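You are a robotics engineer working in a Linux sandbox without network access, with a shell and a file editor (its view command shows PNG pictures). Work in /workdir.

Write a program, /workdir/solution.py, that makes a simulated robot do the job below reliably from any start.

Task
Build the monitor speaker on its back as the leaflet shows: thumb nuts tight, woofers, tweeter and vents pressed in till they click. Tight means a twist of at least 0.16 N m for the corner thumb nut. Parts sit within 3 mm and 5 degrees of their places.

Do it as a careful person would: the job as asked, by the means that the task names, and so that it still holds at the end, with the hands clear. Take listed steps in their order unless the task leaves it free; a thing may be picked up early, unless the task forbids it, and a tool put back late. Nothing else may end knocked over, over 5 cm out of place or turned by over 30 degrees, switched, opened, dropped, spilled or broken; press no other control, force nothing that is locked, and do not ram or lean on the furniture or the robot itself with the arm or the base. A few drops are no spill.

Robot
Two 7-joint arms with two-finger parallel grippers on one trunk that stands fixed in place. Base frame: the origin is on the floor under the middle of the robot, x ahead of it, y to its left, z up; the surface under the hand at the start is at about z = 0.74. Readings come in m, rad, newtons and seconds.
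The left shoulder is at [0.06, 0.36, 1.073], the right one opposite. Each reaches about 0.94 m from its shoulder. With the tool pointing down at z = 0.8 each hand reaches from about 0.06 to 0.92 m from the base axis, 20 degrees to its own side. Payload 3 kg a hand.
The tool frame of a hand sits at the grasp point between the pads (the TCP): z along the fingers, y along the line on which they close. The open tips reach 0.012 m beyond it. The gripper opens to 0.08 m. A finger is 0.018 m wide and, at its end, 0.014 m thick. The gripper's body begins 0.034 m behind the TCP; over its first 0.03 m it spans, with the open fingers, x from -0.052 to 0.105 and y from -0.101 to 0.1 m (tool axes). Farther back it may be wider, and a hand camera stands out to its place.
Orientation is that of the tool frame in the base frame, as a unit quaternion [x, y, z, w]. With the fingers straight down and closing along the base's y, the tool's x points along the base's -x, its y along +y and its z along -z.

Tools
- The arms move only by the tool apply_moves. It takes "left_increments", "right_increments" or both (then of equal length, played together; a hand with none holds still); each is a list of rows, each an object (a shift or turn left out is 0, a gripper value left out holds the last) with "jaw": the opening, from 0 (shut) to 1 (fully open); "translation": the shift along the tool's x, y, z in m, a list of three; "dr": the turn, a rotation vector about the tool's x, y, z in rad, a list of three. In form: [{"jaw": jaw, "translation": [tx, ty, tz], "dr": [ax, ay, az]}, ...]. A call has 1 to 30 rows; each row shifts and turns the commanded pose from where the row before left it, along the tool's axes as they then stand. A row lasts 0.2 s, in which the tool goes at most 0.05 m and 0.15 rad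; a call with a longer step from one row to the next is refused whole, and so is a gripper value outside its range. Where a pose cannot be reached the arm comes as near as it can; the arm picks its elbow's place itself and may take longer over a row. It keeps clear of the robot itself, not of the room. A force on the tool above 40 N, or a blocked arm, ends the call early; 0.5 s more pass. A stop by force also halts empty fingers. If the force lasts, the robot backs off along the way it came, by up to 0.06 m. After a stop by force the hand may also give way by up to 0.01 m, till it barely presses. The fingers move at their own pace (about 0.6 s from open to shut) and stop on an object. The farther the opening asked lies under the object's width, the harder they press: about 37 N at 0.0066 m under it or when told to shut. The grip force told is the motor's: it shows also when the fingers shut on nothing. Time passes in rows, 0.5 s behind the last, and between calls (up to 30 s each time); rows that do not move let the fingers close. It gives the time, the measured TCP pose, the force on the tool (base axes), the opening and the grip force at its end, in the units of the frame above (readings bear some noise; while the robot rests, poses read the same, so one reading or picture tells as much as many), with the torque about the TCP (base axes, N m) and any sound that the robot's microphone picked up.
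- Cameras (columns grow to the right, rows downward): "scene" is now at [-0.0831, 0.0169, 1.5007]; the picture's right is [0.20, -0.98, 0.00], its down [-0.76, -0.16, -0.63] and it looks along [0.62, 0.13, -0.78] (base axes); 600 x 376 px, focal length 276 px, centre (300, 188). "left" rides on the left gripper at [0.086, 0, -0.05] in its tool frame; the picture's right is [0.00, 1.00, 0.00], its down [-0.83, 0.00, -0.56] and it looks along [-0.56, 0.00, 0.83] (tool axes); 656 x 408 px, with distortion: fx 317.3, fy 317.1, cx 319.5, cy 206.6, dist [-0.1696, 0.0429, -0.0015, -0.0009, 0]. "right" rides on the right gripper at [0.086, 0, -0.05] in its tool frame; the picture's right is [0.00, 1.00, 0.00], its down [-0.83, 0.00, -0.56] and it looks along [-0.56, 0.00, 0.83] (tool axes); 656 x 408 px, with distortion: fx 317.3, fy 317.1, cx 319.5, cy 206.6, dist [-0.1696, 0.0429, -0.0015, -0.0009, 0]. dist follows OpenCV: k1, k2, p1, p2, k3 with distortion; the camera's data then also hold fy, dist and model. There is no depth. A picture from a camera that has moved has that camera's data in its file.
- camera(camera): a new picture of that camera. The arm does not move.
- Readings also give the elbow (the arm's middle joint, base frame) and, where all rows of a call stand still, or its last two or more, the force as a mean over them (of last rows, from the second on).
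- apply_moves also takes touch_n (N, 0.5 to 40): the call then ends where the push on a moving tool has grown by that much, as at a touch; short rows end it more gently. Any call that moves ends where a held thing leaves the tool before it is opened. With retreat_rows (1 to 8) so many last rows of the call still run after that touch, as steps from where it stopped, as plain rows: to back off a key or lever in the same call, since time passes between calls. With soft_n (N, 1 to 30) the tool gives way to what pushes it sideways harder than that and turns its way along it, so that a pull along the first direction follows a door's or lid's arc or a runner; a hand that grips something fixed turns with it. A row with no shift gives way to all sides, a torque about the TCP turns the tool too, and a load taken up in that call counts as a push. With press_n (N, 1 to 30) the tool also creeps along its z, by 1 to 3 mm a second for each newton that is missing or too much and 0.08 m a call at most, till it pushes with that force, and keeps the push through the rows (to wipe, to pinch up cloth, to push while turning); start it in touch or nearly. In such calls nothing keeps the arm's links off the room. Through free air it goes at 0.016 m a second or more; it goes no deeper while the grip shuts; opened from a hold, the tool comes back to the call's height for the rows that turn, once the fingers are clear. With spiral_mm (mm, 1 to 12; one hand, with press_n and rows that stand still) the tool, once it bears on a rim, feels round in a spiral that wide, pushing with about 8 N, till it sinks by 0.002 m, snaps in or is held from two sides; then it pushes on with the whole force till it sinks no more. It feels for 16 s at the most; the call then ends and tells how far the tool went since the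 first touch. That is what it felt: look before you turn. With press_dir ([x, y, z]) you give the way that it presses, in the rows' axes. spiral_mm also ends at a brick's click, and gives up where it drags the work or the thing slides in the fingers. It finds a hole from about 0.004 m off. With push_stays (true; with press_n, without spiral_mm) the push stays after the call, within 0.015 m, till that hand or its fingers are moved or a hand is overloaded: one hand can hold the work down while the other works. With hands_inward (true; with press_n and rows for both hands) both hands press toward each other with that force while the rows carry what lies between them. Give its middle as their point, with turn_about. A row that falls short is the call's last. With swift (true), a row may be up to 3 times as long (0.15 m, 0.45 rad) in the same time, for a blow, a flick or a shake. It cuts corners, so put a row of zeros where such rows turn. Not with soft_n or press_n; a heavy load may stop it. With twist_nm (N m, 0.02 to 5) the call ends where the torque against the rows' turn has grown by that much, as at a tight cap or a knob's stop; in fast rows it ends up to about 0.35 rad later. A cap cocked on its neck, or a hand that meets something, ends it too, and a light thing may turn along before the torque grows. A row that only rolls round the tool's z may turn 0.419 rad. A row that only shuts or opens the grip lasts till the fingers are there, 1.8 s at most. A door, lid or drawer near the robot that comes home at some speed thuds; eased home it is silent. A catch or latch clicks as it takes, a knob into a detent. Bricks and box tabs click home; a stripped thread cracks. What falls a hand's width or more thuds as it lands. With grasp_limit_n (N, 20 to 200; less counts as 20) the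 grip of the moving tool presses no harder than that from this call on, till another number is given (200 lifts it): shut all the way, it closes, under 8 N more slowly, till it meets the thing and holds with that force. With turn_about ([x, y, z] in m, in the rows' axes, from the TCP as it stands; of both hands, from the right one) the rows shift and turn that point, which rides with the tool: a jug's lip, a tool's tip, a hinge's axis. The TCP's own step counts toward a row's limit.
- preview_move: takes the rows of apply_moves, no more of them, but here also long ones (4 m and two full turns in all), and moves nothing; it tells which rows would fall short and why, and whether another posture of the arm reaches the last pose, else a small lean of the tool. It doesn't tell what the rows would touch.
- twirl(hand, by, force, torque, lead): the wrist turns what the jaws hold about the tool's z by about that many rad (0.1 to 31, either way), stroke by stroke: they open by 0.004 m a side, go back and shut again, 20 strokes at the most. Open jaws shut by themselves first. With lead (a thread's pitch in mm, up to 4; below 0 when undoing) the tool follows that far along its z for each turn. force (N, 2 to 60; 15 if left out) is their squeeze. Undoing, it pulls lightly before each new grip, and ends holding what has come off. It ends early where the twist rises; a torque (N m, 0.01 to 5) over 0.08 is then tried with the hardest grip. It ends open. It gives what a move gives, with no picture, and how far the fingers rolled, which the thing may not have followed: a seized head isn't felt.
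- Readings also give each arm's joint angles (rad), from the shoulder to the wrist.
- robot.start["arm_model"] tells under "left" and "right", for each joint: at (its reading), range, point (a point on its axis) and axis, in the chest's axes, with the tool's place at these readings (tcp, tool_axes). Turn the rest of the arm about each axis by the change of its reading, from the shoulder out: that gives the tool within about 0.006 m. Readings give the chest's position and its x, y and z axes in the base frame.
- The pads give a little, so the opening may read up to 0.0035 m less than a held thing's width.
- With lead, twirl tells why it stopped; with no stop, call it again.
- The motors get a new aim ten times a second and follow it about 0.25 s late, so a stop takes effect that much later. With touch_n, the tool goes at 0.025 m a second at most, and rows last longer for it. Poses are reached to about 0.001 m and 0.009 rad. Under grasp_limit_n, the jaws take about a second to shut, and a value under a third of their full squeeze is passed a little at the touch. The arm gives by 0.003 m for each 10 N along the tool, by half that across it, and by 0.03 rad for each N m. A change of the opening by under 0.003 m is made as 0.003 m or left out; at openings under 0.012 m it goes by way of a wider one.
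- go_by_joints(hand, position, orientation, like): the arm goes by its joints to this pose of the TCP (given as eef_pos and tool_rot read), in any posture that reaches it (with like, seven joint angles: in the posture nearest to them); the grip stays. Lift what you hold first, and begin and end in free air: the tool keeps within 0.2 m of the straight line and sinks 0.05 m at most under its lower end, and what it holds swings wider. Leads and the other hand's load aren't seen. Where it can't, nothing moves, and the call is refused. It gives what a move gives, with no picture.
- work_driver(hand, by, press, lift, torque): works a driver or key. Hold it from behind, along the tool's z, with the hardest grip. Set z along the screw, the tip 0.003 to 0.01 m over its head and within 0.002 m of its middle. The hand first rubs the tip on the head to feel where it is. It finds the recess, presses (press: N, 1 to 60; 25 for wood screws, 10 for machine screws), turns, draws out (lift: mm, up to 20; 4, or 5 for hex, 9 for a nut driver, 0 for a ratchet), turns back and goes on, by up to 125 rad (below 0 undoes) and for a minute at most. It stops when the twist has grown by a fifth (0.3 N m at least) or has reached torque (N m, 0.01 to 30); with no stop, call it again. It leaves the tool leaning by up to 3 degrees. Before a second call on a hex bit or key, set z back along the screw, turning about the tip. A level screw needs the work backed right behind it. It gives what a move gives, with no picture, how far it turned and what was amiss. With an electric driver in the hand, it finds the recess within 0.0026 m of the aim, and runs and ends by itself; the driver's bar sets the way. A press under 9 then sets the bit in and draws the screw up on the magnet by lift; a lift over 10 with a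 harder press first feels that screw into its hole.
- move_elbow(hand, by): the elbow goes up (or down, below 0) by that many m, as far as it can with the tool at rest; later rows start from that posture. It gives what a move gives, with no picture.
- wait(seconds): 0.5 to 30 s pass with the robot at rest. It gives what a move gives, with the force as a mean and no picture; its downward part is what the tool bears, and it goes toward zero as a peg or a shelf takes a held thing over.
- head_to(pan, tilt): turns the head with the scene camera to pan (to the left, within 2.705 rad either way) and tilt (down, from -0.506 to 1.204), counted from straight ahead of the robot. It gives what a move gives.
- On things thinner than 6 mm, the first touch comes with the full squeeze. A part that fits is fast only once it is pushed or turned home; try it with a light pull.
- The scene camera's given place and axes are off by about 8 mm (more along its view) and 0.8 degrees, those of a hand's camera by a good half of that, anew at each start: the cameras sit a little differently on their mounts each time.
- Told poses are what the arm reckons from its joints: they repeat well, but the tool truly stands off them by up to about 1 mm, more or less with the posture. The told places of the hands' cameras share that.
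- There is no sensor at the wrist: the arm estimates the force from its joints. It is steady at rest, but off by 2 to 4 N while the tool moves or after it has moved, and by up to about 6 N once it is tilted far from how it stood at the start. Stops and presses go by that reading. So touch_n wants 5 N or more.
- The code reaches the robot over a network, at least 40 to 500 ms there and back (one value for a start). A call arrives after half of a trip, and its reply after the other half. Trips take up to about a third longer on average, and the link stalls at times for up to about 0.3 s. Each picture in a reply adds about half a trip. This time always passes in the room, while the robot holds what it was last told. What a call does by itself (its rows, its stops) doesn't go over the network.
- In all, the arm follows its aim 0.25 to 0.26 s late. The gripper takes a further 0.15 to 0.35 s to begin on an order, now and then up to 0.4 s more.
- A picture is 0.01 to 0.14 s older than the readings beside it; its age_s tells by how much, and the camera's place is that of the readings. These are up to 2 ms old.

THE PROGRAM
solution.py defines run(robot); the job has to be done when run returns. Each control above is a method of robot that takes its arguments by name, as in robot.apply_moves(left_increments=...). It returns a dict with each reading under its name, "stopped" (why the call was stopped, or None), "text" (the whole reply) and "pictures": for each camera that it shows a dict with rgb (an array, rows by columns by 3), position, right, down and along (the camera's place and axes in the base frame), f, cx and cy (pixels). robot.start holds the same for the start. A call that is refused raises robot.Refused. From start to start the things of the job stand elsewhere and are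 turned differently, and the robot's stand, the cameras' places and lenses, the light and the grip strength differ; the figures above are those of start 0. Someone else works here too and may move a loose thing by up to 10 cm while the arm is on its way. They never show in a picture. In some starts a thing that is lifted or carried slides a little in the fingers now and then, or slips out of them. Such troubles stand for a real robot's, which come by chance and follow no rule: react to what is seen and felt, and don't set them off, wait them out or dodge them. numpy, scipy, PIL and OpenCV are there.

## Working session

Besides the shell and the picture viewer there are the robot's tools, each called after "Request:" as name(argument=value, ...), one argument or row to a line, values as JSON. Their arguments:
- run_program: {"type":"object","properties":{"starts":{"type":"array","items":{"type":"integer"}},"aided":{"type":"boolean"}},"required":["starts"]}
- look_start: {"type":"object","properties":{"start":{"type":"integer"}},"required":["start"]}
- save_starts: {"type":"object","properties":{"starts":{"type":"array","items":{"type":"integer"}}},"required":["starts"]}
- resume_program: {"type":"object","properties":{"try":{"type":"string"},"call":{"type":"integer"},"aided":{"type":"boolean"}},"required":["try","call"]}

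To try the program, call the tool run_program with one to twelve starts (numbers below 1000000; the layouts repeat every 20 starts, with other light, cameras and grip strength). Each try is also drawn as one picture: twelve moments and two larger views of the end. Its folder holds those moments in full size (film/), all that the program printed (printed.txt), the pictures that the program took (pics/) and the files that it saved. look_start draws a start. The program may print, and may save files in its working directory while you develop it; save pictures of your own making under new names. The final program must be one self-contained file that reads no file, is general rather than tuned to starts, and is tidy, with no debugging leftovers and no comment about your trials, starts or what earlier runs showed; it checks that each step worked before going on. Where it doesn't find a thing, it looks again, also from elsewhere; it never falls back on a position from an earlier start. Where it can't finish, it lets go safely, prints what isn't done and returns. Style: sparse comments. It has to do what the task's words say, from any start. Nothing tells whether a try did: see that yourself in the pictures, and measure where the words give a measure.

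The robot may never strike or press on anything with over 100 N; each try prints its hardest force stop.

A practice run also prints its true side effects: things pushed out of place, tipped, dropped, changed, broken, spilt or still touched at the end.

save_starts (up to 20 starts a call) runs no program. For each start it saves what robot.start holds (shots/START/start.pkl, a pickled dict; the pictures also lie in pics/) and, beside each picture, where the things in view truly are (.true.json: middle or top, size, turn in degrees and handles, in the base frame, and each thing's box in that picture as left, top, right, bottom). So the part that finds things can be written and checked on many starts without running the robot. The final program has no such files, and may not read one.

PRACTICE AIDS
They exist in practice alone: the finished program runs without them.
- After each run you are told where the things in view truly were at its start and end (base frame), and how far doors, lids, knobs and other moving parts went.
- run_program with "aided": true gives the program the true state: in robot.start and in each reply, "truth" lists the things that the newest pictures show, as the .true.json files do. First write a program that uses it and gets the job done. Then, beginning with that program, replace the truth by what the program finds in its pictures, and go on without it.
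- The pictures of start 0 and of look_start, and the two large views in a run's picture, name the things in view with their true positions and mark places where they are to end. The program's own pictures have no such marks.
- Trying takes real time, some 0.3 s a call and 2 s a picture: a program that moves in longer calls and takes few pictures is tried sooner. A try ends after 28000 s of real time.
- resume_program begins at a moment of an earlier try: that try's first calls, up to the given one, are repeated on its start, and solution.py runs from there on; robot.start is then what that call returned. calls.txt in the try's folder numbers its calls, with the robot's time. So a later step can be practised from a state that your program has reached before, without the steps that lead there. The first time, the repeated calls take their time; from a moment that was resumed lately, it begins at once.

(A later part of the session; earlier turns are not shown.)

```bash
cd /workdir && cat src/d_find.py
```

```text
# ---------------------------------------------------------------- finding things

def ramp(value, zero, one):
    return np.clip((value - zero) / (one - zero), 0, 1)


def tints_of(colours):
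    """How far each pixel has each tint."""
    r, g, b = np.log(np.maximum(colours, 0.02)).astype(np.float32).transpose(2, 0, 1)
    light, warm, green = (r + g + b) / 3, r - b, g - (r + b) / 2
    grey = ramp(np.abs(warm), 0.4, 0.2) * ramp(green, 0.25, 0.12)
    paper = cv2.blur(light + 2 * np.clip(warm, -0.2, 0.2), (5, 1))
    detail = cv2.blur(np.abs(light - cv2.GaussianBlur(light, (0, 0), 3)), (9, 9))
    return {
        'step': ramp(np.roll(paper, -2, 0) - np.roll(paper, 2, 0), 0.02, 0.15),
        'print': ramp(detail, 0.015, 0.05),
        'slate': grey * ramp(light, -0.25, -0.45),
        'black': cv2.morphologyEx(grey * ramp(light, -0.45, -0.75), cv2.MORPH_CLOSE, np.ones((5, 5))),
        'steel': grey * ramp(light, -0.6, -0.3) * ramp(warm, 0.15, 0.05),
        'bare': ramp(np.abs(warm), 0.2, 0.1) * ramp(np.abs(green), 0.2, 0.1)
        * ramp(light, -0.7, -0.5) * ramp(light, 0.45, 0.3),
        'pit': ramp(cv2.GaussianBlur(light, (0, 0), 2) - light, 0.03, 0.3),
        'felt': ramp(warm, 0.02, 0.09) * ramp(warm, 0.4, 0.3) * ramp(light, -0.25, -0.05),
        'cream': ramp(warm, 0.04, 0.12) * ramp(warm, 0.5, 0.35) * ramp(light, -0.05, 0.15),
        'wood': ramp(warm, 0.1, 0.3) * ramp(green, 0.35, 0.2) * np.maximum(ramp(light, 0.1, -0.1), warm > 0.5),
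        'wool': ramp(warm, 0.04, 0.1) * ramp(warm, 0.4, 0.3) * ramp(light, -0.95, -0.7),
        'walnut': ramp(r - g, 0.08, 0.18) * ramp(green - 0.05 * warm, 0.08, 0.03) * ramp(light, 0, -0.25),
        'green': ramp(green, 0.12, 0.28)}


def paint(mask, view, solid, value):
    """Fills the outline of the solid, with a margin."""
    points = Solid(solid.T, solid.half + 3 * MM, solid.round).surface(0.015)
    uv = view.project(points[(points - view.eye) @ view.T[:3, 2] > 0.02])
    if len(uv) > 2:
        cv2.fillConvexPoly(mask, cv2.convexHull(np.round(uv).astype(np.int32)), value)


class Thing:
    """A part and where it is: resting, askew after a fall, or lost near there. A board has its slot in the rack."""

    def __init__(self, part, T, slot=None):
        self.part, self.T, self.slot, self.state = part, T, slot, 'resting'
        self.origin = T[:2, 3]

    @property
    def p(self):
        return self.T[:3, 3]

    @property
    def body(self):
        return [solid.moved(self.T) for solid in self.part.body]

    @property
    def solids(self):
        return [solid.moved(self.T) for solid in self.part.solids]


class Plan:
    """Pictures merged into maps of the table from above, without what the solids cover."""
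    CELL = 2 * MM

    def __init__(self, views, solids=(), middle=(0.6, 0), half=(0.4, 0.62)):
        self.views, self.solids = views, list(solids)
        self.X, self.Y = np.meshgrid(*[m + np.arange(-h, h, self.CELL) for m, h in zip(middle, half)], indexing='ij')
        self.masks = [self.unblocked(view) for view in views]

    def unblocked(self, view):
        mask = np.ones(view.rgb.shape[:2], np.uint8)
        for solid in view.blockers + view.carried + self.solids:
            paint(mask, view, solid, 0)
        return mask

    def tints(self, level):
        """Which cells are seen at that height, and how far each of them has each tint."""
        points = np.dstack([self.X, self.Y, np.full(self.X.shape, TABLE + level * MM)])
        total, weights = np.zeros(points.shape), np.zeros(self.X.shape)
        for view, mask in zip(self.views, self.masks):
            uv = view.project(points)
            seen = view.inside(uv) & (sample(mask, uv, cv2.INTER_NEAREST) > 0)
            weight = seen / ((points - view.eye) ** 2).sum(-1) ** 5
            total += sample(view.image(0.7), uv) * weight[..., None]
            weights += weight
        seen = weights > 0
        total[~seen], weights[~seen] = 1, 1
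        return seen, tints_of(total / weights[..., None])

    def matches(self, part, count):
        """The scores and poses at which the maps look most like the part, the best first."""
        seen, tints = self.tints(part.level)
        n = int((part.radius + 0.035) / self.CELL)
        a, b = np.mgrid[-n:n + 1, -n:n + 1] * self.CELL / MM
        best, best_turn = np.zeros(self.X.shape), np.zeros(self.X.shape)
        for turn in np.array(part.turns) * DEG:
            c, s, score = np.cos(turn), np.sin(turn), 1
            for region, tint, has in part.signs(c * a + s * b, c * b - s * a):
                found = np.where(seen, tints[tint] if has else 1 - tints[tint], 0.3 if has else 0.85)
                score = score * cv2.filter2D(found.astype(np.float32), -1, region / np.float32(region.sum()))
            best_turn[score > best] = turn
            best = np.maximum(best, score)
        matches, least = [], max(0.2, 0.45 * best.max())
        while len(matches) < count and best.max() > least:
            i = np.unravel_index(best.argmax(), best.shape)
            matches.append((best[i], flat(self.X[i], self.Y[i], TABLE, best_turn[i]) @ part.rest))
            best[np.hypot(self.X - self.X[i], self.Y - self.Y[i]) < max(0.025, part.radius / 2)] = 0
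        return matches

    def find(self, part, count=1, strangers=()):
        """The poses, off the strangers, at which both the part's colours and its edges agree with the pictures."""
        found = []
        for score, T in self.matches(part, count + (2 if part.radius > 0.1 else 6)):
            if len(strangers) and (np.hypot(*(strangers[:, :2] - T[:2, 3]).T) < 0.4 * part.radius).sum() > 400 * part.radius - 3:
                continue
            best = max((self.confirm(part, T @ inv(part.rest) @ spot(yaw=end) @ part.rest) for end in part.ends),
                       key=lambda f: f.share)
            if best.shows(part) and best.share * score ** 0.5 > 0.85 * part.least:
                found.append((best.share * score ** 0.5, best.T))
        poses = []
        for _, T in sorted(found, key=lambda f: -f[0]):
            if all(norm(T[:3, 3] - other[:3, 3]) > part.radius for other in poses):
                poses.append(T)
        return poses[:count]

    def confirm(self, part, T):
        def sight(view):
            return len(placed_edges(view, part, T, self.solids)[0]) / norm(view.eye - T[:3, 3]) ** 1.5

        views = sorted(self.views, key=sight, reverse=True)[:2]
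        turn = 1.2 * (part.turns[1] - part.turns[0]) * DEG if len(part.turns) > 1 else 0
        return max((locate(view, part, T, 0.005 + 0.12 * part.radius, turn, solids=self.solids) for view in views),
                   key=lambda f: f.share * f.count / (f.count + 15))

    def clutter(self):
        """Points on the tops of unknown things, and points of the table with the free room round each."""
        seen, tints = self.tints(12)
        other = cv2.morphologyEx((tints['bare'] < 0.5).astype(np.uint8), cv2.MORPH_OPEN, np.ones((3, 3))) > 0
        room = cv2.distanceTransform((seen & ~other).astype(np.uint8), cv2.DIST_L2, 5) * self.CELL
        tops = np.dstack([self.X, self.Y, np.full(self.X.shape, TABLE + 30 * MM)])
        return tops[::2, ::2][other[::2, ::2]], np.dstack([self.X, self.Y, room])[::10, ::10].reshape(-1, 3)


class Hunt:
    """Seeks a fallen part in any pose, by where its tint shows although nothing known has it there."""
    ALIKE = {'wool': ('cream', 'walnut'), 'cream': ('wool',), 'steel': ('black', 'hole'), 'black': ('hole',)}

    def __init__(self, views, part, things, strangers):
        self.views, self.part = views, part
        self.solids = [solid for thing in things for solid in thing.solids]
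        self.pieces = sorted(((solid.moved(thing.T), tint) for thing in things for solid, tint in thing.part.pieces()),
                             key=lambda piece: piece[0].T[2, 3] + piece[0].half[2])
        self.support = KDTree(np.vstack([apply(thing.T, thing.part.points) for thing in things] + [strangers]))
        self.maps = [self.maps_of(view, strangers) for view in views]
        self.middle = part.skin.mean(0)
        self.hull = part.points[ConvexHull(part.points, qhull_options='QJ').vertices]

    def maps_of(self, view, strangers):
        """For each pixel, how badly it suits a point on the part, and a point just beside it."""
        tints, own = tints_of(view.image(1)), self.part.tint
        old = np.uint8(tints['bare'] > 0.5) if own == 'steel' else np.zeros(view.rgb.shape[:2], np.uint8)
        for uv in np.vstack([view.project(strangers - depth * UP) for depth in (0, 25 * MM)]):
            cv2.circle(old, np.round(uv).astype(int).tolist(), 6, 1, -1)
        for solid, tint in self.pieces:
            paint(old, view, solid, int(tint in (None, own, *self.ALIKE.get(own, ()))))
        for solid in view.blockers:
            paint(old, view, solid, 2)
        tinted = tints[own] > 0.4
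        fresh = np.uint8(tinted & (old == 0))
        far, deep = (cv2.distanceTransform(mask, cv2.DIST_L2, 5) for mask in (1 - fresh, fresh))
        on = (far / (far + 1.5) + far / (far + 20)) / 2
        on[tinted & (old == 1) | (old == 2)] = on[[0, -1]] = on[:, [0, -1]] = 0.3
        return on, deep / (deep + 3)

    def miss(self, p, turns):
        """How badly the poses, given by the part's middle and its turn, suit the pictures."""
        R, ways = turns.as_matrix(), ring(1, 0, ANY, n=8)[:, 6:8]
        skin = p[:, None] + (self.part.skin - self.middle) @ R.transpose(0, 2, 1)
        miss = 20 * np.maximum(TABLE - p[:, 2] - (R[:, 2] @ (self.hull - self.middle).T).min(1), 0)
        for view, (on, beside) in zip(self.views, self.maps):
            uv = view.project(skin)
            rim = np.take_along_axis(uv, (uv @ ways.T).argmax(1)[..., None], 1) + 3 * ways
            miss += (sample(on, uv).mean(1) + 0.4 * sample(beside, rim).mean(1)) / len(self.views)
        return miss

    def guesses(self, middle, half, climbers=120, tries=12):
        """Poses improved from random ones by ever smaller random steps, the best first."""
        n = int(np.prod(half) * 1e6)
        p = np.random.uniform([*np.subtract(middle, half), TABLE], [*np.add(middle, half), TABLE + 0.13], (n, 3))
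        turns = Rotation.random(n)
        best = self.miss(p, turns).argsort()[:climbers]
        for size in np.geomspace(1, 0.03, 36):
            steps = size * np.random.randn(climbers, tries, 6) * (np.arange(tries) > 0)[:, None]
            steps, best = steps.reshape(-1, 6), best.repeat(tries)
            p, turns = p[best] + 0.012 * steps[:, :3], Rotation.from_rotvec(0.35 * steps[:, 3:]) * turns[best]
            miss = self.miss(p, turns)
            best = miss.reshape(climbers, tries).argmin(1) + tries * np.arange(climbers)
        return [pose(p[i], turns[i].as_matrix()) @ pose(-self.middle) for i in best[miss[best].argsort()]]

    def merit(self, found):
        """High where edges and tint bear the fit out, and the part lies on something but in nothing."""
        points = apply(found.T, self.part.points)
        afloat = min(points[:, 2].min() - TABLE - self.part.feet, self.support.query(points)[0].min())
        inside = points[:, 2] < TABLE - 3 * MM
        for solid, tint in self.pieces:
            inside = inside & (solid.distance(points) > 0) if tint == 'hole' else inside | (solid.distance(points) < -3 * MM)
        miss = self.miss(apply(found.T, [self.middle]), Rotation.from_matrix(found.T[None, :3, :3]))[0]
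        sound = min(ramp(afloat, 12 * MM, 5 * MM), ramp(inside.mean(), 0.06, 0.01))
        return found.share * found.count / (found.count + 40) * (1 - miss) * (1 + sound) / 2

    def refine(self, T):
        return fit(self.views, self.part, fit(self.views, self.part, T, [6] * 6, self.solids).T, [6] * 6, self.solids)

    def find(self, middle, half):
        """The merit and the pose of the best fit within half of the middle."""
        part, tried, fits = self.part, [], []
        for T in self.guesses(middle, half):
            if len(tried) < 14 and all(tree.query(apply(T, self.hull))[0].max() > 5 * MM for tree in tried):
                tried.append(KDTree(apply(T, part.points)))
                fits.append(self.refine(T))
        best = max(fits, key=self.merit)
        best = max(best, self.refine(best.T @ pose(self.middle, DOWN) @ pose(-self.middle)), key=self.merit)
        return self.merit(best), max((best.T @ flip for flip in part.flips), key=lambda T: (T @ inv(part.rest))[2, 2])
```

```bash
cd /workdir && cat src/f_bench.py
```

```text
# ---------------------------------------------------------------- the table and what lies on it

SAFE = 0.93
SURVEY = ((0.43, 0.36, 1.03), (0.62, 0.36, 1.0), (0.62, 0.09, 1.0), (0.43, 0.09, 1.03))


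def overlook(x, y, z):
    return upright([x, y, z], 0, [0, 15 * DEG, 0])


class Bench:
    """Keeps track of the things on the table, and moves the hands safely among them."""

    def __init__(self, robot):
        readings = dict(robot.start)
        self.arms = [Arm(robot, readings, side) for side in ('left', 'right')]
        self.speaker = self.rack = self.leaflet = None
        self.loose, self.filled, self.faults = [], [], []
        self.strangers = self.clutter = self.room = np.zeros((0, 3))

    def other(self, arm):
        return self.arms[arm is self.arms[0]]

    def things(self, *but):
        return [t for t in (self.speaker, self.rack, self.leaflet, *self.loose) if t and t not in but and t.state != 'lost']

    def solids(self, *but):
        return [solid for thing in self.things(*but) for solid in thing.body]

    def points(self, *but):
        return np.vstack([apply(thing.T, thing.part.points) for thing in self.things(*but)])

    def racked(self):
        return [t for t in self.loose if t.slot is not None and t.state == 'resting'
                and all(t is not arm.load for arm in self.arms) and norm(offset(self.rack.T @ t.slot, t.T)) < 0.01]

    # ---- moving

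    def clearance(self, T, gap, points):
        """The least distance from the hand at T to those of the points that are not below its fingertips."""
        bottom = hand_bottom(T, gap)
        return hand_distance(T, gap, points[points[:, 2] > bottom - 0.5 * MM]) if bottom >= TABLE + 1 * MM else 0.0

    def cost(self, arm, T, gap, points):
        strain = arm.strain(T)
        clear = self.clearance(T, gap, points) if strain < np.inf else 0
        if clear < 2.5 * MM:
            return np.inf
        return strain + 5 * ramp(clear, 25 * MM, 0) ** 2 + 4 * ramp(self.clearance(T, gap, self.clutter), 8 * MM, 0)

    def travel(self, arm, goal, opening=None, alone=True):
        """Goes up, across and gently down. Near the leaflet it draws back before it turns."""
        if alone:
            self.park(self.other(arm))
        height = SAFE
        if arm.load:
            hang = max(T[2, 3] - apply(T @ inv(arm.grip.T), arm.load.part.points)[:, 2].min() for T in (arm.aim, goal))
            height += max(0, hang - 0.07)
        route = [raised(T, max(0, height - T[2, 3])) for T in (arm.aim, goal)]
        if self.leaflet:
            leaflet = apply(self.leaflet.T, LEAFLET.points)
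            reach = arm.load.part.radius + 0.03 if arm.load else 0
            for T in arm.path(*route, 0.045)[:-1]:
                if self.clearance(T, 0.08, leaflet) < 20 * MM or self.leaflet.solids[0].distance(T[:3, 3]) < reach:
                    back = self.leaflet.p[0] - max(0.07, reach - 0.04)
                    route[1:1] = [shifted(T, [min(0, back - T[0, 3]), 0, 0]) for T in route]
                    break
        for T in route:
            if norm(offset(arm.aim, T)) > 1 * MM:
                arm.go(T, opening=opening if T is route[-1] else None)
                arm.lift_elbow()
        if goal[2, 3] < height or (opening and abs(arm.gap - opening) > 2 * MM):
            arm.go(goal, opening=opening, touch_n=12)

    def park(self, arm):
        if norm(offset(arm.aim, arm.home)) > 0.02:
            self.travel(arm, arm.home, alone=False)
            arm.unwind()

    # ---- looking

    def look_round(self, shift=(0, 0)):
        views = []
        for arm in self.arms:
            for x, y, z in SURVEY:
                self.travel(arm, overlook(x + shift[0], arm.sign * y + shift[1], z), None if arm.load else 0.08)
                views.append((arm, arm.look()))
            if arm.white is None:
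                arm.white = np.median([view.white for _, view in views[-len(SURVEY):]], 0)
        return views

    def begin(self):
        """Finds the baffle, learns on it how the hand cameras sit, and then finds everything else."""
        for shift in ((0, 0), (-0.05, 0.04), (-0.08, -0.04)):
            views = self.look_round(shift)
            for _, T in Plan([view for _, view in views]).matches(BAFFLE, 1):
                baffle = Thing(BAFFLE, T)
                if all(self.calibrate(arm, baffle) for arm in self.arms[::-1]):
                    self.study(views)
                    self.strangers = self.clutter
                    return
        raise Trouble('the front baffle was not found')

    def calibrate(self, arm, baffle):
        T, middle, views = baffle.T, baffle.p[:2], []
        azimuth = np.arctan2(*(middle - arm.shoulder)[::-1])
        for turn, z, back in ((45, 0.97, 0.03), (-25, 0.89, 0), (-95, 0.96, 0.03), (-165, 0.89, 0)):
            yaw = azimuth + arm.sign * turn * DEG
            goal = upright([*middle, z] - rz(yaw) @ [back, 0, 0], yaw)
            arm.go(goal) if views else self.travel(arm, goal)
            views.append(arm.look())
        around = [[0, 0, 0], *(rz(a * DEG) @ [0.024, 0, 0] for a in range(0, 360, 60))]
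        for radius, turn, centres in ((0.018, 4 * DEG, around), (0.004, 0, around[:1])):
            fits = []
            for view in views:
                tries = (locate(view, BAFFLE, shifted(T, centre + z * MM * UP), radius, turn, FREE)
                         for z in (0, -8, 8) for centre in centres)
                fits += islice((found for found in tries if found.share > 0.8), 1)
            if len(fits) < 3:
                return False
            lens_fix, T, error = calibrate(fits)
            for view in views:
                view.T = view.told @ lens_fix
        if error < 0.5:
            arm.lens_fix, baffle.T = lens_fix, T
        return error < 0.5

    def study(self, views):
        """Finds afresh everything that rests on the table."""
        for arm, view in views:
            view.T, view.white = view.told @ arm.lens_fix, arm.white
        views, racked = [view for _, view in views], self.racked()
        held = [arm.load for arm in self.arms]
        self.loose = [thing for thing in self.loose if thing in held or thing.state != 'resting']
        if not self.leaflet:
            self.leaflet = next((Thing(LEAFLET, T) for score, T in Plan(views).matches(LEAFLET, 1) if score > 0.6), None)
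        for T in Plan(views, self.solids(self.speaker, self.rack)).find(Speaker(self.filled)):
            self.speaker = Thing(Speaker(self.filled), self.same_way(T, self.speaker))
        if not self.rack:
            racked = [Thing(part, slot, slot) for part, slot in zip([LONG_BOARD] * 2 + [SHORT_BOARD] * 2, Rack.slots)]
        rack = Rack([(board.part, board.slot) for board in racked])
        for T in Plan(views, self.solids(self.rack)).find(rack):
            self.rack = Thing(rack, T)
        if self.rack:
            self.loose += [Thing(board.part, self.rack.T @ board.slot, board.slot) for board in racked]
        for part in (BAFFLE, WOOFER, CROSSOVER, PAD, TWEETER, LYING_VENT, NUT):
            count = sum(seat.part.name == part.name and seat not in self.filled for seat in SEATS)
            alike = [thing for thing in self.loose if thing.part.name == part.name]
            lost = [thing for thing in alike if thing.state == 'lost']
            count -= len(alike) - len(lost)
            found = Plan(views, self.solids()).find(part, count, self.strangers if lost else ()) if count > 0 else []
            self.loose = [t for t in self.loose if t not in lost[count - len(found):]] + [Thing(part, T) for T in found]
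        self.clutter, self.room = Plan(views, self.solids()).clutter()

    def survey(self):
        views = self.look_round(np.random.uniform([-0.07, -0.05], [0, 0.05]))
        self.study(views)
        for thing in self.loose:
            if thing.state == 'lost':
                hunt = Hunt([view for _, view in views], thing.part, self.things(), self.strangers)
                thing.T = hunt.find((0.58, 0), (0.28, 0.55))[1]

    @staticmethod
    def same_way(T, thing):
        """The frame looks the same from both ends: this keeps the end that was its front."""
        return T @ spot(yaw=180) if thing and T[:3, 0] @ thing.T[:3, 0] < 0 else T

    def sight(self, view, thing):
        """Whether the view shows the thing about where it was; if so, its place is corrected."""
        inside = self.racked() if thing in self.racked() else []
        if inside:
            thing = self.rack
            thing.part = Rack([(board.part, board.slot) for board in inside])
        T, freedom = thing.T, ON_TABLE
        if thing is self.speaker:
            T, freedom = shifted(T, (TABLE - T[2, 3]) * UP), (20, 20, 1, 0, 0, 20)
        turn, solids = 2.5 * DEG, self.solids(thing, *inside)
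        if len(thing.part.turns) == 1:
            turn, freedom = 0, (20, 20, 0, 0, 0, 0)
        found = locate(view, thing.part, T, 6 * MM, turn, freedom, solids)
        seen = found.shows(thing.part)
        if found.share < thing.part.least + 0.12:
            wide = locate(view, thing.part, T, 18 * MM, 4 * turn, freedom, solids)
            unmoved = norm(offset(found.T, wide.T)[:3]) < 1 * MM and norm(offset(found.T, T)[:3]) < 3 * MM
            found = wide if wide.share > found.share + 0.05 else found
            seen = found.shows(thing.part, 0.65 if unmoved else 1)
        if seen:
            thing.T = found.T
            for board in inside:
                board.T = thing.T @ board.slot
        return seen

    def look_for(self, arm, thing):
        """Seeks a thing that is not where it was: first round that place, then over the whole table."""
        inside = self.racked() if thing in self.racked() else []
        thing = self.rack if inside else thing
        thing.part, (x, y) = LYING_VENT if thing.part is VENT else thing.part, thing.p[:2]
        views = self.look_from(arm, [overlook(np.clip(x - 0.03, 0.36, 0.62), np.clip(y + side, -0.5, 0.5), 1.0)
                                     for side in (-0.06, 0.06)])
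        found, half = [], [0.15 + thing.part.radius] * 2
        if views and not isinstance(thing.part, Board):
            found = Plan(views, self.solids(thing, *inside), (x, y), half).find(thing.part, 1, self.strangers if thing.state == 'lost' else ())
        if found and (thing.state == 'resting' or fit(views, thing.part, found[0], solids=self.solids(thing)).share > 0.8):
            thing.T, thing.state = self.same_way(found[0], thing) if thing is self.speaker else found[0], 'resting'
            for board in inside:
                board.T = thing.T @ board.slot
        elif not (thing in self.loose and self.hunt(arm, thing, views)):
            self.survey()

    def look_from(self, arm, poses):
        views, points = [], self.points()
        for goal in poses:
            if arm.strain(goal) < np.inf and self.clearance(goal, 0.08, points) > 25 * MM:
                self.travel(arm, goal, None if arm.load else 0.08)
                views.append(arm.look())
        return views

    def hunt(self, arm, thing, views):
        """Looks at the thing's place from all round. Tells whether it lies near there, in whatever pose."""
        middle = np.clip(thing.p[:2], [0.38, -0.55], [0.68, 0.55])
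        yaws = np.arctan2(*(middle - arm.shoulder)[::-1]) + arm.sign * np.array([45, -25, -95, -165]) * DEG
        views = views + self.look_from(arm, [upright([*middle, 1.0] - rz(yaw) @ [0.06, 0, 0], yaw) for yaw in yaws])
        if len(views) < 2:
            return False
        merit, T = Hunt(views, thing.part, self.things(thing), self.strangers).find(thing.p[:2], (0.16, 0.16))
        if merit > 0.4:
            thing.T, thing.state = T, 'askew'
            thing.part = VENT if thing.part is LYING_VENT and T[2, 2] > 0.7 else thing.part
        return merit > 0.4

    def measure_load(self, arm, view, least):
        """Corrects how the load sits in the fingers, if enough of its edges agree."""
        load = arm.load
        found = locate_held(view, load.part.as_held(arm.grip, arm.gap), load.T, arm.pose, load.part.in_hand)
        if found.share > least and found.count >= 10:
            load.T, arm.grip = found.T, arm.grip.at(inv(found.T) @ arm.pose)

    # ---- taking and leaving

    def pick(self, arm, thing, grip):
        """Takes the thing, or else finds out where it has gone."""
        self.travel(arm, backed(grip.on(thing.T), thing.part.hover * MM), grip.opening)
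        if thing.state == 'askew':
            thing.state = 'lost'
        elif not self.sight(arm.look(), thing):
            self.look_for(arm, thing)
            return False
        goal = grip.on(thing.T)
        arm.settle(backed(goal, 20 * MM))
        if arm.lower(goal, 8) > 3 * MM:
            arm.rise(25 * MM)
            raise Trouble(f'the fingers met something on their way to the {thing.part.name}')
        arm.take(thing, grip)
        thing.state = 'resting'
        arm.rise(30 * MM)
        return True

    def free_place(self, arm, thing, grip, laid, suits=lambda T: True, dearest=4):
        """The nearest free place on the table where this hand can set the thing down, laid that way."""
        part, points = thing.part, self.points(thing)
        spots = self.room[(self.room[:, 2] > part.radius + 0.012) & between(self.room[:, 0], 0.3, 0.7), :2]
        spots = list(spots) + [thing.origin] + ([] if thing is arm.load or thing.state != 'resting' else [thing.p[:2]])
        for xy in sorted(spots, key=lambda xy: norm(xy - thing.p[:2])):
            poses = [flat(*xy, TABLE, yaw * DEG) @ laid for yaw in range(0, 360, 30)]
            if np.hypot(*(points[:, :2] - xy).T).min() < part.radius + (0.012 if part.radius > 0.035 else 0.03):
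                continue
            for T in sorted(poses, key=lambda T: arm.strain(T @ grip.T)):
                if self.cost(arm, T @ grip.T, grip.opening, points) < dearest and suits(T):
                    return T

    def set_down(self, arm, T):
        goal = T @ arm.grip.T
        self.travel(arm, raised(goal, 30 * MM))
        arm.settle(raised(goal, 22 * MM))
        arm.lower(raised(goal, -1.5 * MM))
        thing = arm.release()
        thing.T = T
        if tilt_of(T @ inv(thing.part.rest)) > 2 * DEG or isinstance(thing.part, Board) and thing not in self.racked():
            thing.state = 'lost'
        arm.rise(40 * MM)
```

```bash
cd /workdir && cat src/g_job.py
```

```text
# ---------------------------------------------------------------- the job

LEANS = (0, -15, 15, -27, 27, -38, 38)


class Job(Bench):
    def build(self):
        self.begin()
        for _ in range(3):
            if not (self.speaker and self.rack):
                self.survey()
        if not (self.speaker and self.rack):
            raise Trouble('the frame or the rack of boards was not found')
        for step in STEPS:
            if step[0].part is LONG_BOARD:
                self.make_room()
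            for seat in sorted(step, key=lambda seat: -self.arms[0].stretch(self.place(seat))):
                self.fill(seat)

    def place(self, seat, yaw=0):
        return self.speaker.T @ seat.T @ spot(yaw=yaw)

    def fill(self, seat):
        for attempts_left in range(7, -1, -1):
            try:
                self.free_hands()
                arm = self.fetch(seat)
                thing = arm.load
                self.mount(arm, seat)
                break
            except Trouble as trouble:
                print(f'{seat.part.name}: {trouble}')
                if not attempts_left or isinstance(trouble, Hopeless):
                    raise
        self.loose.remove(thing)
        self.filled.append(seat)
        self.speaker.part = Speaker(self.filled)

    def free_hands(self):
        for arm in self.arms:
            if arm.load:
                T = self.place_for_load(arm)
                if T is None:
                    raise Trouble(f'there is no room to put the {arm.load.part.name} down')
                self.set_down(arm, T)

    def place_for_load(self, arm):
        thing, grip = arm.load, arm.grip
        if thing.slot is not None and tilt_of(grip.T) < 30 * DEG and arm.strain(self.rack.T @ thing.slot @ grip.T) < np.inf:
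            return self.rack.T @ thing.slot
        laid = thing.part.laid(grip)
        if laid is None:
            laid = pose(R=DOWN) @ inv(grip.T)
            laid = raised(laid, max(-apply(laid, thing.part.points)[:, 2].min(), 14 * MM))
        return self.free_place(arm, thing, grip, laid)

    # ---- getting a part into the right hand

    def best_turn(self, arm, seat, grip, thing):
        """The cost, the yaw and the height of release of the best way into the seat."""
        points = self.points(thing)
        return min((self.cost(arm, raised(self.place(seat, yaw) @ grip.T, height), grip.width + 10 * MM, points)
                    + 2 * k ** 0.5, yaw, height)
                   for yaw in seat.part.symmetry for k, height in enumerate(seat.part.let_go(grip)))

    def best_way(self, thing, seat, at_seat):
        """The cost, the hand and the grip with which the thing is best taken to the seat."""
        best, points = (np.inf, None, None), self.points(thing)
        for arm in self.arms:
            for grip in thing.part.grips:
                last = self.other(arm) if thing.part is LYING_VENT else arm
                key = last, seat, seat.part.grips[0] if isinstance(seat.part, Round) else grip
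                if key not in at_seat:
                    at_seat[key] = self.best_turn(*key, thing)[0] + grip.cost
                if at_seat[key] < best[0]:
                    cost = at_seat[key] + self.cost(arm, thing.T @ grip.T, grip.opening, points)
                    best = (cost, arm, grip) if cost < best[0] else best
        return best

    def choose(self, seat, at_seat):
        """The thing for the seat, with the other empty seats of its kind in mind."""
        things = [thing for thing in self.loose if thing.part.name == seat.part.name]
        for thing in things:
            if thing.state != 'resting' or norm(thing.p - self.place(seat)[:3, 3]) < 0.025:
                return thing
        seats = [seat] + [s for s in SEATS if s.part is seat.part and s is not seat and s not in self.filled]
        if things:
            costs = [[min(self.best_way(thing, s, at_seat)[0], 30) for thing in things] for s in seats[:len(things)]]
            return things[linear_sum_assignment(costs)[1][0]]

    def fetch(self, seat):
        """Gives the hand that then holds a part for the seat."""
        for _ in range(8):
            at_seat = {}
            thing, arm = self.choose(seat, at_seat), None
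            if not thing:
                self.survey()
            elif thing.state == 'lost':
                self.look_for(self.arms[int(thing.p[1] < 0)], thing)
            elif thing.state == 'askew':
                arm = self.retrieve(thing, seat)
            else:
                _, arm, grip = self.best_way(thing, seat, at_seat)
                if arm:
                    self.pick(arm, thing, grip)
                elif not self.relay(thing, seat):
                    self.survey()
            if arm and arm.load:
                return self.hand_over(arm, LYING_VENT.by_flange, VENT) if thing.part is LYING_VENT else arm
        raise Hopeless(f'no {seat.part.name} was found within reach')

    @contextmanager
    def ahead(self, seat):
        """Pretends for a while that the steps before the seat's are done."""
        done = [s for s in SEATS[:SEATS.index(seat)] if s.part is not seat.part]
        now = self.speaker.part, self.loose
        self.speaker.part = Speaker({*done, *self.filled})
        self.loose = [thing for thing in self.loose if all(thing.part.name != s.part.name for s in done)]
        yield
        self.speaker.part, self.loose = now

    def ways_out(self, thing):
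        """Cost, hand and grip of the ways to lift the thing at all, the best first."""
        part, askew, ways = thing.part, thing.state == 'askew', []
        points = self.points() if askew else self.points(thing)
        for grip in part.grips + part.spare:
            square = thing.T @ grip.T
            for T in [square] * askew + [nudge(plumb(square), [0, 0, 0, 0, lean * DEG, 0]) for lean in LEANS]:
                level = np.arctan2(T[2, 1], -T[2, 2])
                for slant in {np.clip(level, -a * DEG, a * DEG) for a in (part.slants if abs(level) > 0.1 else [0])}:
                    ways += self.depths(thing, grip, nudge(T, [0, 0, 0, slant, 0, 0]), slant, points)
        return sorted((way for way in ways if way[0] < np.inf), key=lambda way: way[0])

    def depths(self, thing, grip, deepest, slant, points):
        """The ways to lift the thing with the tool at that pose or somewhat higher."""
        askew, turns = thing.state == 'askew', slant if grip.width < 60 * MM else 0
        least = max(TABLE + 1.3 * MM - hand_bottom(deepest, grip.opening), 0 if askew else 3 * MM * (tilt_of(deepest) > 0.1))
        for lift in {max(lift * MM, least) for lift in ((0, 5, 10) if askew else [0])}:
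            T = backed(deepest, lift)
            way = grip.at(nudge(inv(thing.T) @ T, [0, 0, 0, -turns, 0, 0]), turns)
            if T[2, 2] < -0.68 and (thing.part.pinched(inv(thing.T) @ T, way) if askew else lift < 5 * MM):
                cost = grip.cost + (tilt_of(T) + 1.3 * abs(slant)) / (15 * DEG) + (lift - least) / (8 * MM)
                yield from ((cost + self.cost(arm, T, way.opening, points), arm, way) for arm in self.arms)

    def relay(self, thing, seat):
        """Moves a thing to a place from which a hand can take it to its seat. Tells whether there is one."""
        at_seat = {}

        def suits(T):
            before, thing.T = thing.T, flat(*T[:2, 3], TABLE, yaw_of(T @ inv(thing.part.rest))) @ thing.part.rest
            with self.ahead(seat):
                cost = self.best_way(thing, seat, at_seat)[0]
            thing.T = before
            return cost < min(at_seat.values()) + slack

        ways = [(arm, grip, thing.part.laid(grip)) for _, arm, grip in self.ways_out(thing) if thing.slot is None]
        ways = [way for way in ways if way[2] is not None]
        ways = ways[:3] + [way for way in ways[3:] if way[0] is not ways[0][0]][:2]
        for slack, (arm, grip, laid) in product((2, 6), ways):
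            T = self.free_place(arm, thing, grip, laid, suits, slack + 2)
            if T is not None:
                if self.pick(arm, thing, grip):
                    self.set_down(arm, T)
                return True
        return False

    def make_room(self):
        """Moves those things aside that the walls of the speaker are going to hem in."""
        def lifting(thing):
            return min((way[0] for way in self.ways_out(thing)), default=np.inf)

        for seat in [seat for seat in SEATS if isinstance(seat.part, Round)]:
            with self.ahead(seat):
                thing = self.choose(seat, {})
                hemmed = thing and thing.state == 'resting' and not self.best_way(thing, seat, {})[1]
                later = lifting(thing) if hemmed else 0
            if hemmed and lifting(thing) < later - 1:
                try:
                    self.relay(thing, seat)
                except Trouble as trouble:
                    print(f'{seat.part.name}: {trouble}')
                    self.free_hands()

    def retrieve(self, thing, seat):
        """Picks up a fallen thing. Gives the hand that then holds it for the seat, unless it had to be put down again."""
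        part, ways = thing.part, self.ways_out(thing)
        for _, arm, grip in ways:
            usual = any(abs(g.width - grip.width) < 1 * MM and norm(offset(g.T, grip.T)[3:]) < 5 * DEG for g in part.grips)
            if usual and (part is LYING_VENT or self.best_turn(arm, seat, grip, thing)[0] < np.inf):
                self.pick(arm, thing, grip)
                return arm
        for _, arm, grip in ways if isinstance(part, Board) else []:
            if self.best_turn(arm, seat, part.grips[0], thing)[0] < np.inf and self.meeting(arm, grip, part.by_ends):
                self.pick(arm, thing, grip)
                return self.hand_over(self.hand_over(arm, part.by_ends, part), part.grips, part)
        if not self.relay(thing, seat):
            thing.state = 'lost'

    def meeting(self, giver, held, grips):
        """The pose in which a hand best offers what it holds, and the grip by which the other takes it."""
        hand = np.vstack([solid.surface(0.008) for solid in HAND_BODY + fingers(held.width + 10 * MM)])
        best, choice = np.inf, None
        for grip in grips:
            clear = min(hand_distance(nudge(grip.T, [0, 0, -back, 0, 0, 0]), grip.opening, apply(held.T, hand))
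                        for back in (0, 0.03, 0.06))
            down, across = grip.T[:3, 2] + held.T[:3, 2], unit(grip.T[:3, 2] - held.T[:3, 2])
            if clear < 3 * MM or not 0.8 < norm(down) < 1.8:
                continue
            for heading in (0, -20, 20, -40, 40):
                way = rz(heading * DEG) @ [0, giver.sign, 0]
                R = np.c_[way, -UP, np.cross(UP, way)] @ np.array([across, unit(down), np.cross(across, unit(down))])
                T = pose([0.45, 0, 0.97] - R @ (held.T[:3, 3] + grip.T[:3, 3]) / 2, R)
                cost = giver.strain(T @ held.T) + self.other(giver).strain(T @ grip.T) + abs(heading) / 20 \
                    + grip.cost + 4 * ramp(clear, 25 * MM, 0) ** 2
                if cost < best:
                    best, choice = cost, (T @ held.T, grip)
        return choice

    def hand_over(self, giver, grips, part):
        """Passes a thing to the other hand, which takes it as that part by one of the grips."""
        taker, thing, meeting = self.other(giver), giver.load, self.meeting(giver, giver.grip, grips)
        if not meeting:
            raise Trouble('the other hand cannot take it over')
        offer, grip = meeting
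        self.travel(giver, offer)
        self.travel(taker, nudge(thing.T @ grip.T, [0, 0, -0.07, 0, 0, 0]), grip.opening, alone=False)
        taker.go(nudge(thing.T @ grip.T, [0, 0, -0.025, 0, 0, 0]), touch_n=10)
        found = locate_held(taker.look(), part, thing.T, giver.pose, (4, 2, 4, 2, 8, 2), giver.hand)
        if found.shows(part):
            thing.T = found.T
        try:
            taker.go(thing.T @ grip.T, touch_n=8)
            taker.take(thing, grip)
            giver.release()
            thing.part = part
        finally:
            idle = giver if taker.load else taker
            idle.go(nudge(idle.aim, [0, 0, -0.05, 0, 0, 0]), step=0.02)
        self.park(giver)
        return taker

    # ---- putting a part into its seat

    def mount(self, arm, seat):
        part, thing, clicks = seat.part, arm.load, arm.clicks
        yaw, height = self.approach(arm, seat)
        if isinstance(part, Board):
            self.slot_in(arm, seat, yaw, height)
        elif part is PAD:
            goal = self.aim_at(arm, seat, yaw, height + 12 * MM)
            if not height:
                self.sway_down(arm, part, goal, 1)
            arm.lower(raised(goal, height - 1 * MM))
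        elif isinstance(part, Plug):
            self.feel_in(arm, seat, yaw, part.let_go(arm.grip)[0])
        else:
            self.feel_in(arm, seat, yaw, (NUT.start if part is NUT else -1) * MM)
        if part is NUT:
            return self.tighten(arm, seat)
        arm.release()
        arm.rise((60 if part.radius > 0.03 else 30) * MM)
        thing.T = self.place(seat, yaw)
        if isinstance(part, Plug):
            self.press_home(arm, thing, clicks)
        elif not isinstance(part, Board):
            self.inspect(arm, thing, seat, yaw)
        elif height:
            self.inspect_board(self.other(arm), thing)

    def approach(self, arm, seat):
        """Brings the load high over its seat, and gives the yaw and the height at which to let it go."""
        for _ in range(3):
            cost, yaw, height = self.best_turn(arm, seat, arm.grip, arm.load)
            if cost == np.inf:
                raise Trouble('its seat is out of reach')
            goal = self.place(seat, yaw) @ arm.grip.T
            self.travel(arm, raised(goal, max(SAFE - goal[2, 3], 0.14 if seat.part is BAFFLE else 0)))
            view = arm.look()
            if not isinstance(seat.part, Board):
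                self.measure_load(arm, view, 0.55)
            if self.sight(view, self.speaker):
                return yaw, height
            self.look_for(arm, self.speaker)
        raise Trouble('the frame was not found')

    def aim_at(self, arm, seat, yaw, height):
        """Looks again from just over the seat, and sets the load that high over it."""
        arm.go(raised(self.place(seat, yaw) @ arm.grip.T, height + (50 if seat.part is BAFFLE else 8) * MM), touch_n=12)
        view = arm.look()
        self.measure_load(arm, view, 0.72)
        if seat.part is NUT and arm.grip.T[2, 3] > (NUT.top + 7) * MM:
            raise Trouble('it has slid to the fingertips')
        if not self.sight(view, self.speaker):
            yaw, _ = self.approach(arm, seat)
            arm.go(raised(self.place(seat, yaw) @ arm.grip.T, height + 8 * MM), touch_n=12)
        goal = self.place(seat, yaw) @ arm.grip.T
        arm.settle(raised(goal, height))
        return goal

    def sway_down(self, arm, part, goal, grow):
        """Lowers the load a little past its seat's rim, swaying it. Tells whether it went in."""
        offsets = swaying(part.sway, 24, grow)
        heights = np.linspace(part.rim + 1.5, part.rim - 4.5, len(offsets)) * MM
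        if arm.move(*[raised(goal, z) @ off for z, off in zip(heights, offsets)], touch_n=7):
            return True
        for more in (1.2, 2):
            if arm.over(goal) < (part.rim - 2.8) * MM:
                break
            if part is NUT:
                arm.press(8, [np.eye(4)] * 3, spiral_mm=2 * more)
            else:
                arm.press(6, swaying(part.sway, 18, grow * more))
        return arm.over(goal) < (part.rim - 2.8) * MM

    def push_down(self, arm, part, goal, depth):
        for _ in range(3):
            if arm.lower(raised(arm.aim, depth - arm.aim[2, 3] + goal[2, 3])) < 2.5 * MM:
                return True
            arm.press(6, swaying(part.sway, 12))
            if arm.over(goal) < depth + 2.5 * MM:
                return True
        return False

    def on_stud(self, arm, seat):
        view = arm.look()
        self.measure_load(arm, view, 0.6)
        self.sight(view, self.speaker)
        off = offset(self.place(seat), arm.load.T)
        return norm(off[:2]) < 3.5 * MM and off[2] < (NUT.rim - 1) * MM

    def feel_in(self, arm, seat, yaw, depth):
        """Sets the load in until it is only depth over its seat."""
        part = seat.part
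        for grow in (1, 1.3, 1.7):
            if grow > 1:
                yaw, _ = self.approach(arm, seat)
            goal = self.aim_at(arm, seat, yaw, (part.rim + 4) * MM)
            if self.sway_down(arm, part, goal, grow) and self.push_down(arm, part, goal, depth):
                if part is not NUT or self.on_stud(arm, seat):
                    return
            arm.rise((part.rim + 10) * MM - arm.over(goal))
        raise Trouble('it did not go in')

    def watch_from(self, arm, T):
        """A pose from which the other hand sees the face of a board that this one holds over T."""
        watcher, points, best = self.other(arm), self.points(arm.load), (np.inf, None)
        limb = np.linspace(arm.shoulder, arm.wrist_point(arm.pose), 20)
        for turn in [side + a for side in (90, 270) for a in range(-60, 61, 10)]:
            yaw = yaw_of(T) + turn * DEG
            for distance in (0.2, 0.24):
                goal = upright([*T[:2, 3], 0.97] - rz(yaw) @ [distance, 0, 0], yaw, rz(yaw) @ [0, -25 * DEG, 0])
                own = np.linspace(watcher.shoulder, watcher.wrist_point(goal), 20)
                apart = np.linalg.norm(own[:, None] - limb, axis=-1).min()
                cost = watcher.strain(goal) / 2 + (wrap(turn - 90, 180) / 30) ** 2 + 20 * distance \
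                    + 3 * ramp(apart, 0.28, 0.18)
                if cost < best[0] and apart > 0.18 and self.clearance(goal, 0.08, points) > 30 * MM:
                    best = cost, goal
        if best[1] is None:
            raise Trouble('the other hand cannot see the board')
        return best[1]

    def watch(self, arm, T):
        """Measures by the other hand's camera how the board sits. Gives its lower corners' heights over T."""
        view, board = self.other(arm).look(), arm.load
        frame = Thing(self.speaker.part, self.speaker.T)
        found = locate(view, frame.part, frame.T, 5 * MM, 0, (5, 5, 1, 0, 0, 1), self.solids(self.speaker) + arm.hand)
        if not found.shows(frame.part, 0.65):
            raise Trouble('the frame is not where it was')
        frame.T = found.T
        tool = frame.T @ inv(self.speaker.T) @ arm.pose
        found = locate_held(view, board.part, tool @ inv(arm.grip.T), tool, board.part.in_hand, arm.hand + frame.solids)
        if found.share > 0.5 and found.count >= 30:
            arm.grip = arm.grip.at(inv(found.T) @ tool)
            board.T = arm.pose @ inv(arm.grip.T)
        return apply(board.T, [[s * board.part.radius, 0, 0] for s in (-1, 1)])[:, 2] - T[2, 3]

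    def slot_in(self, arm, seat, yaw, height):
        part = seat.part
        self.travel(self.other(arm), self.watch_from(arm, self.place(seat)), 0.08, alone=False)
        for grow in (1, 1, 1.4, 1.4, 1.8):
            self.watch(arm, self.place(seat))
            arm.settle(raised(self.place(seat, yaw) @ arm.grip.T, (part.rim + 8) * MM))
            self.sight(arm.look(), self.speaker)
            self.watch(arm, self.place(seat))
            goal = self.place(seat, yaw) @ arm.grip.T
            arm.settle(raised(goal, (part.rim + 4) * MM))
            self.sway_down(arm, part, goal, grow)
            if self.watch(arm, self.place(seat)).max() < (part.rim - 2) * MM:
                goal = self.place(seat, yaw) @ arm.grip.T
                arm.go(raised(goal, arm.over(goal) - 1 * MM), touch_n=12)
                for _ in range(3):
                    if arm.lower(raised(goal, height - 2 * MM), 8) < 4 * MM:
                        return
                    arm.press(6, swaying(part.sway, 12, 0.7))
            arm.rise((part.rim + 12) * MM - arm.over(goal))
        raise Trouble('it did not go into its slots')

    def stroke_room(self, arm, p, yaw):
        """The yaw at which a stroke on a nut at p begins, and how far it may turn."""
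        points = self.points(self.speaker, *[t for t in self.loose if norm(t.p - p) < 0.02])

        def room(way):
            for a in np.arange(1, 19) * 10 * DEG:
                turned = upright(p + 16 * MM * UP, yaw + way * a)
                if arm.strain(turned) == np.inf or self.clearance(turned, 32 * MM, points) < 10 * MM:
                    return a - 10 * DEG
            return np.pi

        back, on = room(1), room(-1)
        if back + on < 0.5:
            raise Trouble('there is no room to turn it')
        stroke = min(back + on, 3.2)
        return yaw + stroke * back / (back + on), stroke

    def tighten(self, arm, seat):
        yaw = yaw_and_lean(arm.pose)[0]
        first, stroke = self.stroke_room(arm, self.place(seat)[:3, 3], yaw)
        arm.roll(max(0, wrap(yaw - first + stroke / 2) + stroke / 2))
        nut = arm.release()
        for angle in (44, 24, 24, 12):
            tight = self.run_down(arm, seat, angle)
            arm.jaw(32 * MM, grasp_limit_n=200)
            arm.rise(30 * MM)
            if self.nut_height(arm, nut, seat) < 2.5 * MM and tight:
                return
        self.faults.append('a thumb nut is not tight')

    def run_down(self, arm, seat, angle):
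        """Turns the nut by the angle with a light grip, then home with the hardest. Tells whether it is tight."""
        p = self.place(seat)[:3, 3] + 16 * MM * UP
        first, stroke = self.stroke_room(arm, self.place(seat)[:3, 3], yaw_and_lean(arm.pose)[0])
        arm.settle(upright(p, first - stroke))
        if not all(arm.stroke(stroke, 20) for _ in range(int(angle / stroke + 1))):
            return False
        # A hard twist may turn the frame; gripped across this spoke, the nut then stays between the pads.
        spoke, middle, spare = np.arctan2(*(p - self.speaker.p)[1::-1]), first - stroke / 2, (stroke - 0.5) / 2
        yaw = middle + np.clip(wrap(spoke - middle, np.pi), -spare, spare)
        arm.jaw(32 * MM)
        arm.settle(upright(p, yaw - 0.25))
        if not all(arm.stroke(0.5, 200) for _ in range(2)):
            return False
        arm.jaw(32 * MM)
        arm.go(upright(p, yaw + 0.25))
        return arm.meets_twist(0.18)

    def nut_height(self, arm, nut, seat):
        """How far over the baffle the nut stands on its stud."""
        for _ in range(3):
            view = arm.look()
            if self.sight(view, self.speaker):
                fits = [fit([view], NUT, raised(self.place(seat), z), (0.3, 0.3, 2, 0, 0, 0)) for z in (0, 3 * MM, 6 * MM)]
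                found = max(fits, key=lambda found: found.count)
                if found.shows(NUT, 0.8):
                    nut.T = found.T
                    return offset(self.place(seat), nut.T)[2]
            else:
                self.look_for(arm, self.speaker)
            self.travel(arm, raised(self.place(seat, self.best_turn(arm, seat, NUT.grips[0], nut)[1]) @ NUT.grips[0].T, 0.04))
        nut.state = 'lost'
        raise Trouble('it came off its stud')

    @staticmethod
    def check(thing, found, height, aside=np.inf):
        """Objects if the thing was found to stand higher than it should, or off to a side."""
        part, off = thing.part, offset(thing.T, found.T)
        lift = (apply(found.T, part.points) - apply(thing.T, part.points))[:, 2].max()
        print('inspect', part.name, (off / np.repeat([MM, DEG], 3)).round(1), round(lift / MM, 1), round(found.share, 2), found.count)
        if found.shows(part):
            thing.T = found.T
            if lift > height or norm(off[:2]) > aside:
                raise Trouble('it does not sit right')

    def inspect(self, arm, thing, seat, yaw):
        view = arm.look()
        if thing.part is not BAFFLE:
            self.sight(view, self.speaker)
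        thing.T = self.place(seat, yaw)
        self.check(thing, locate(view, thing.part, thing.T, 3 * MM, 0, [3] * 6, self.speaker.solids), 3.2 * MM, 3 * MM)

    def inspect_board(self, watcher, board):
        """For a board that was left to slide the rest of its way down."""
        view, solids = watcher.look(), self.speaker.solids + self.other(watcher).hand
        fits = [fit([view], board.part, raised(board.T, z), (1, 1, 3, 0.1, 3, 0.1), solids, board.T)
                for z in np.arange(0, 40, 2) * MM]
        found = max(fits, key=lambda found: found.count)
        if found.share > 0.85 and not fits[0].shows(board.part):
            self.check(board, found, 5 * MM)

    def press_home(self, arm, plug, clicks):
        """Pushes on the flange with both fingertips, harder each time, until it clicks."""
        part, yaw, depth = plug.part, yaw_and_lean(arm.aim)[0], plug.p[2]
        for forces in ((14, 26, 32), (26, 36)):
            self.check(plug, locate(arm.look(), part, plug.T, 3 * MM, 0, (2, 2, 2, 3, 3, 0), self.speaker.solids), 7 * MM)
            goal = upright([*plug.p[:2], depth + (part.top + 12) * MM], yaw)
            arm.go(raised(goal, 12 * MM), opening=part.apart * MM, touch_n=12)
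            arm.settle(raised(goal, 8 * MM))
            arm.lower(goal)
            for force in forces:
                if arm.clicks == clicks:
                    arm.press(force, [np.eye(4)] * 8)
            arm.rise(30 * MM)
            if arm.clicks > clicks:
                return
        self.faults.append(f'a {part.name} did not click')

    def finish(self):
        try:
            self.free_hands()
        except Trouble as trouble:
            print(f'could not put down what was held: {trouble}')
        for arm in self.arms:
            with suppress(Trouble):
                self.park(arm)


def run(robot):
    job = Job(robot)
    try:
        job.build()
    except Trouble as trouble:
        print(f'stopped: {trouble}')
    job.finish()
    faults = job.faults + [f'a {seat.part.name} is not fitted' for seat in SEATS if seat not in job.filled]
    print('not done: ' + '; '.join(faults) if faults else 'the speaker is built')
```

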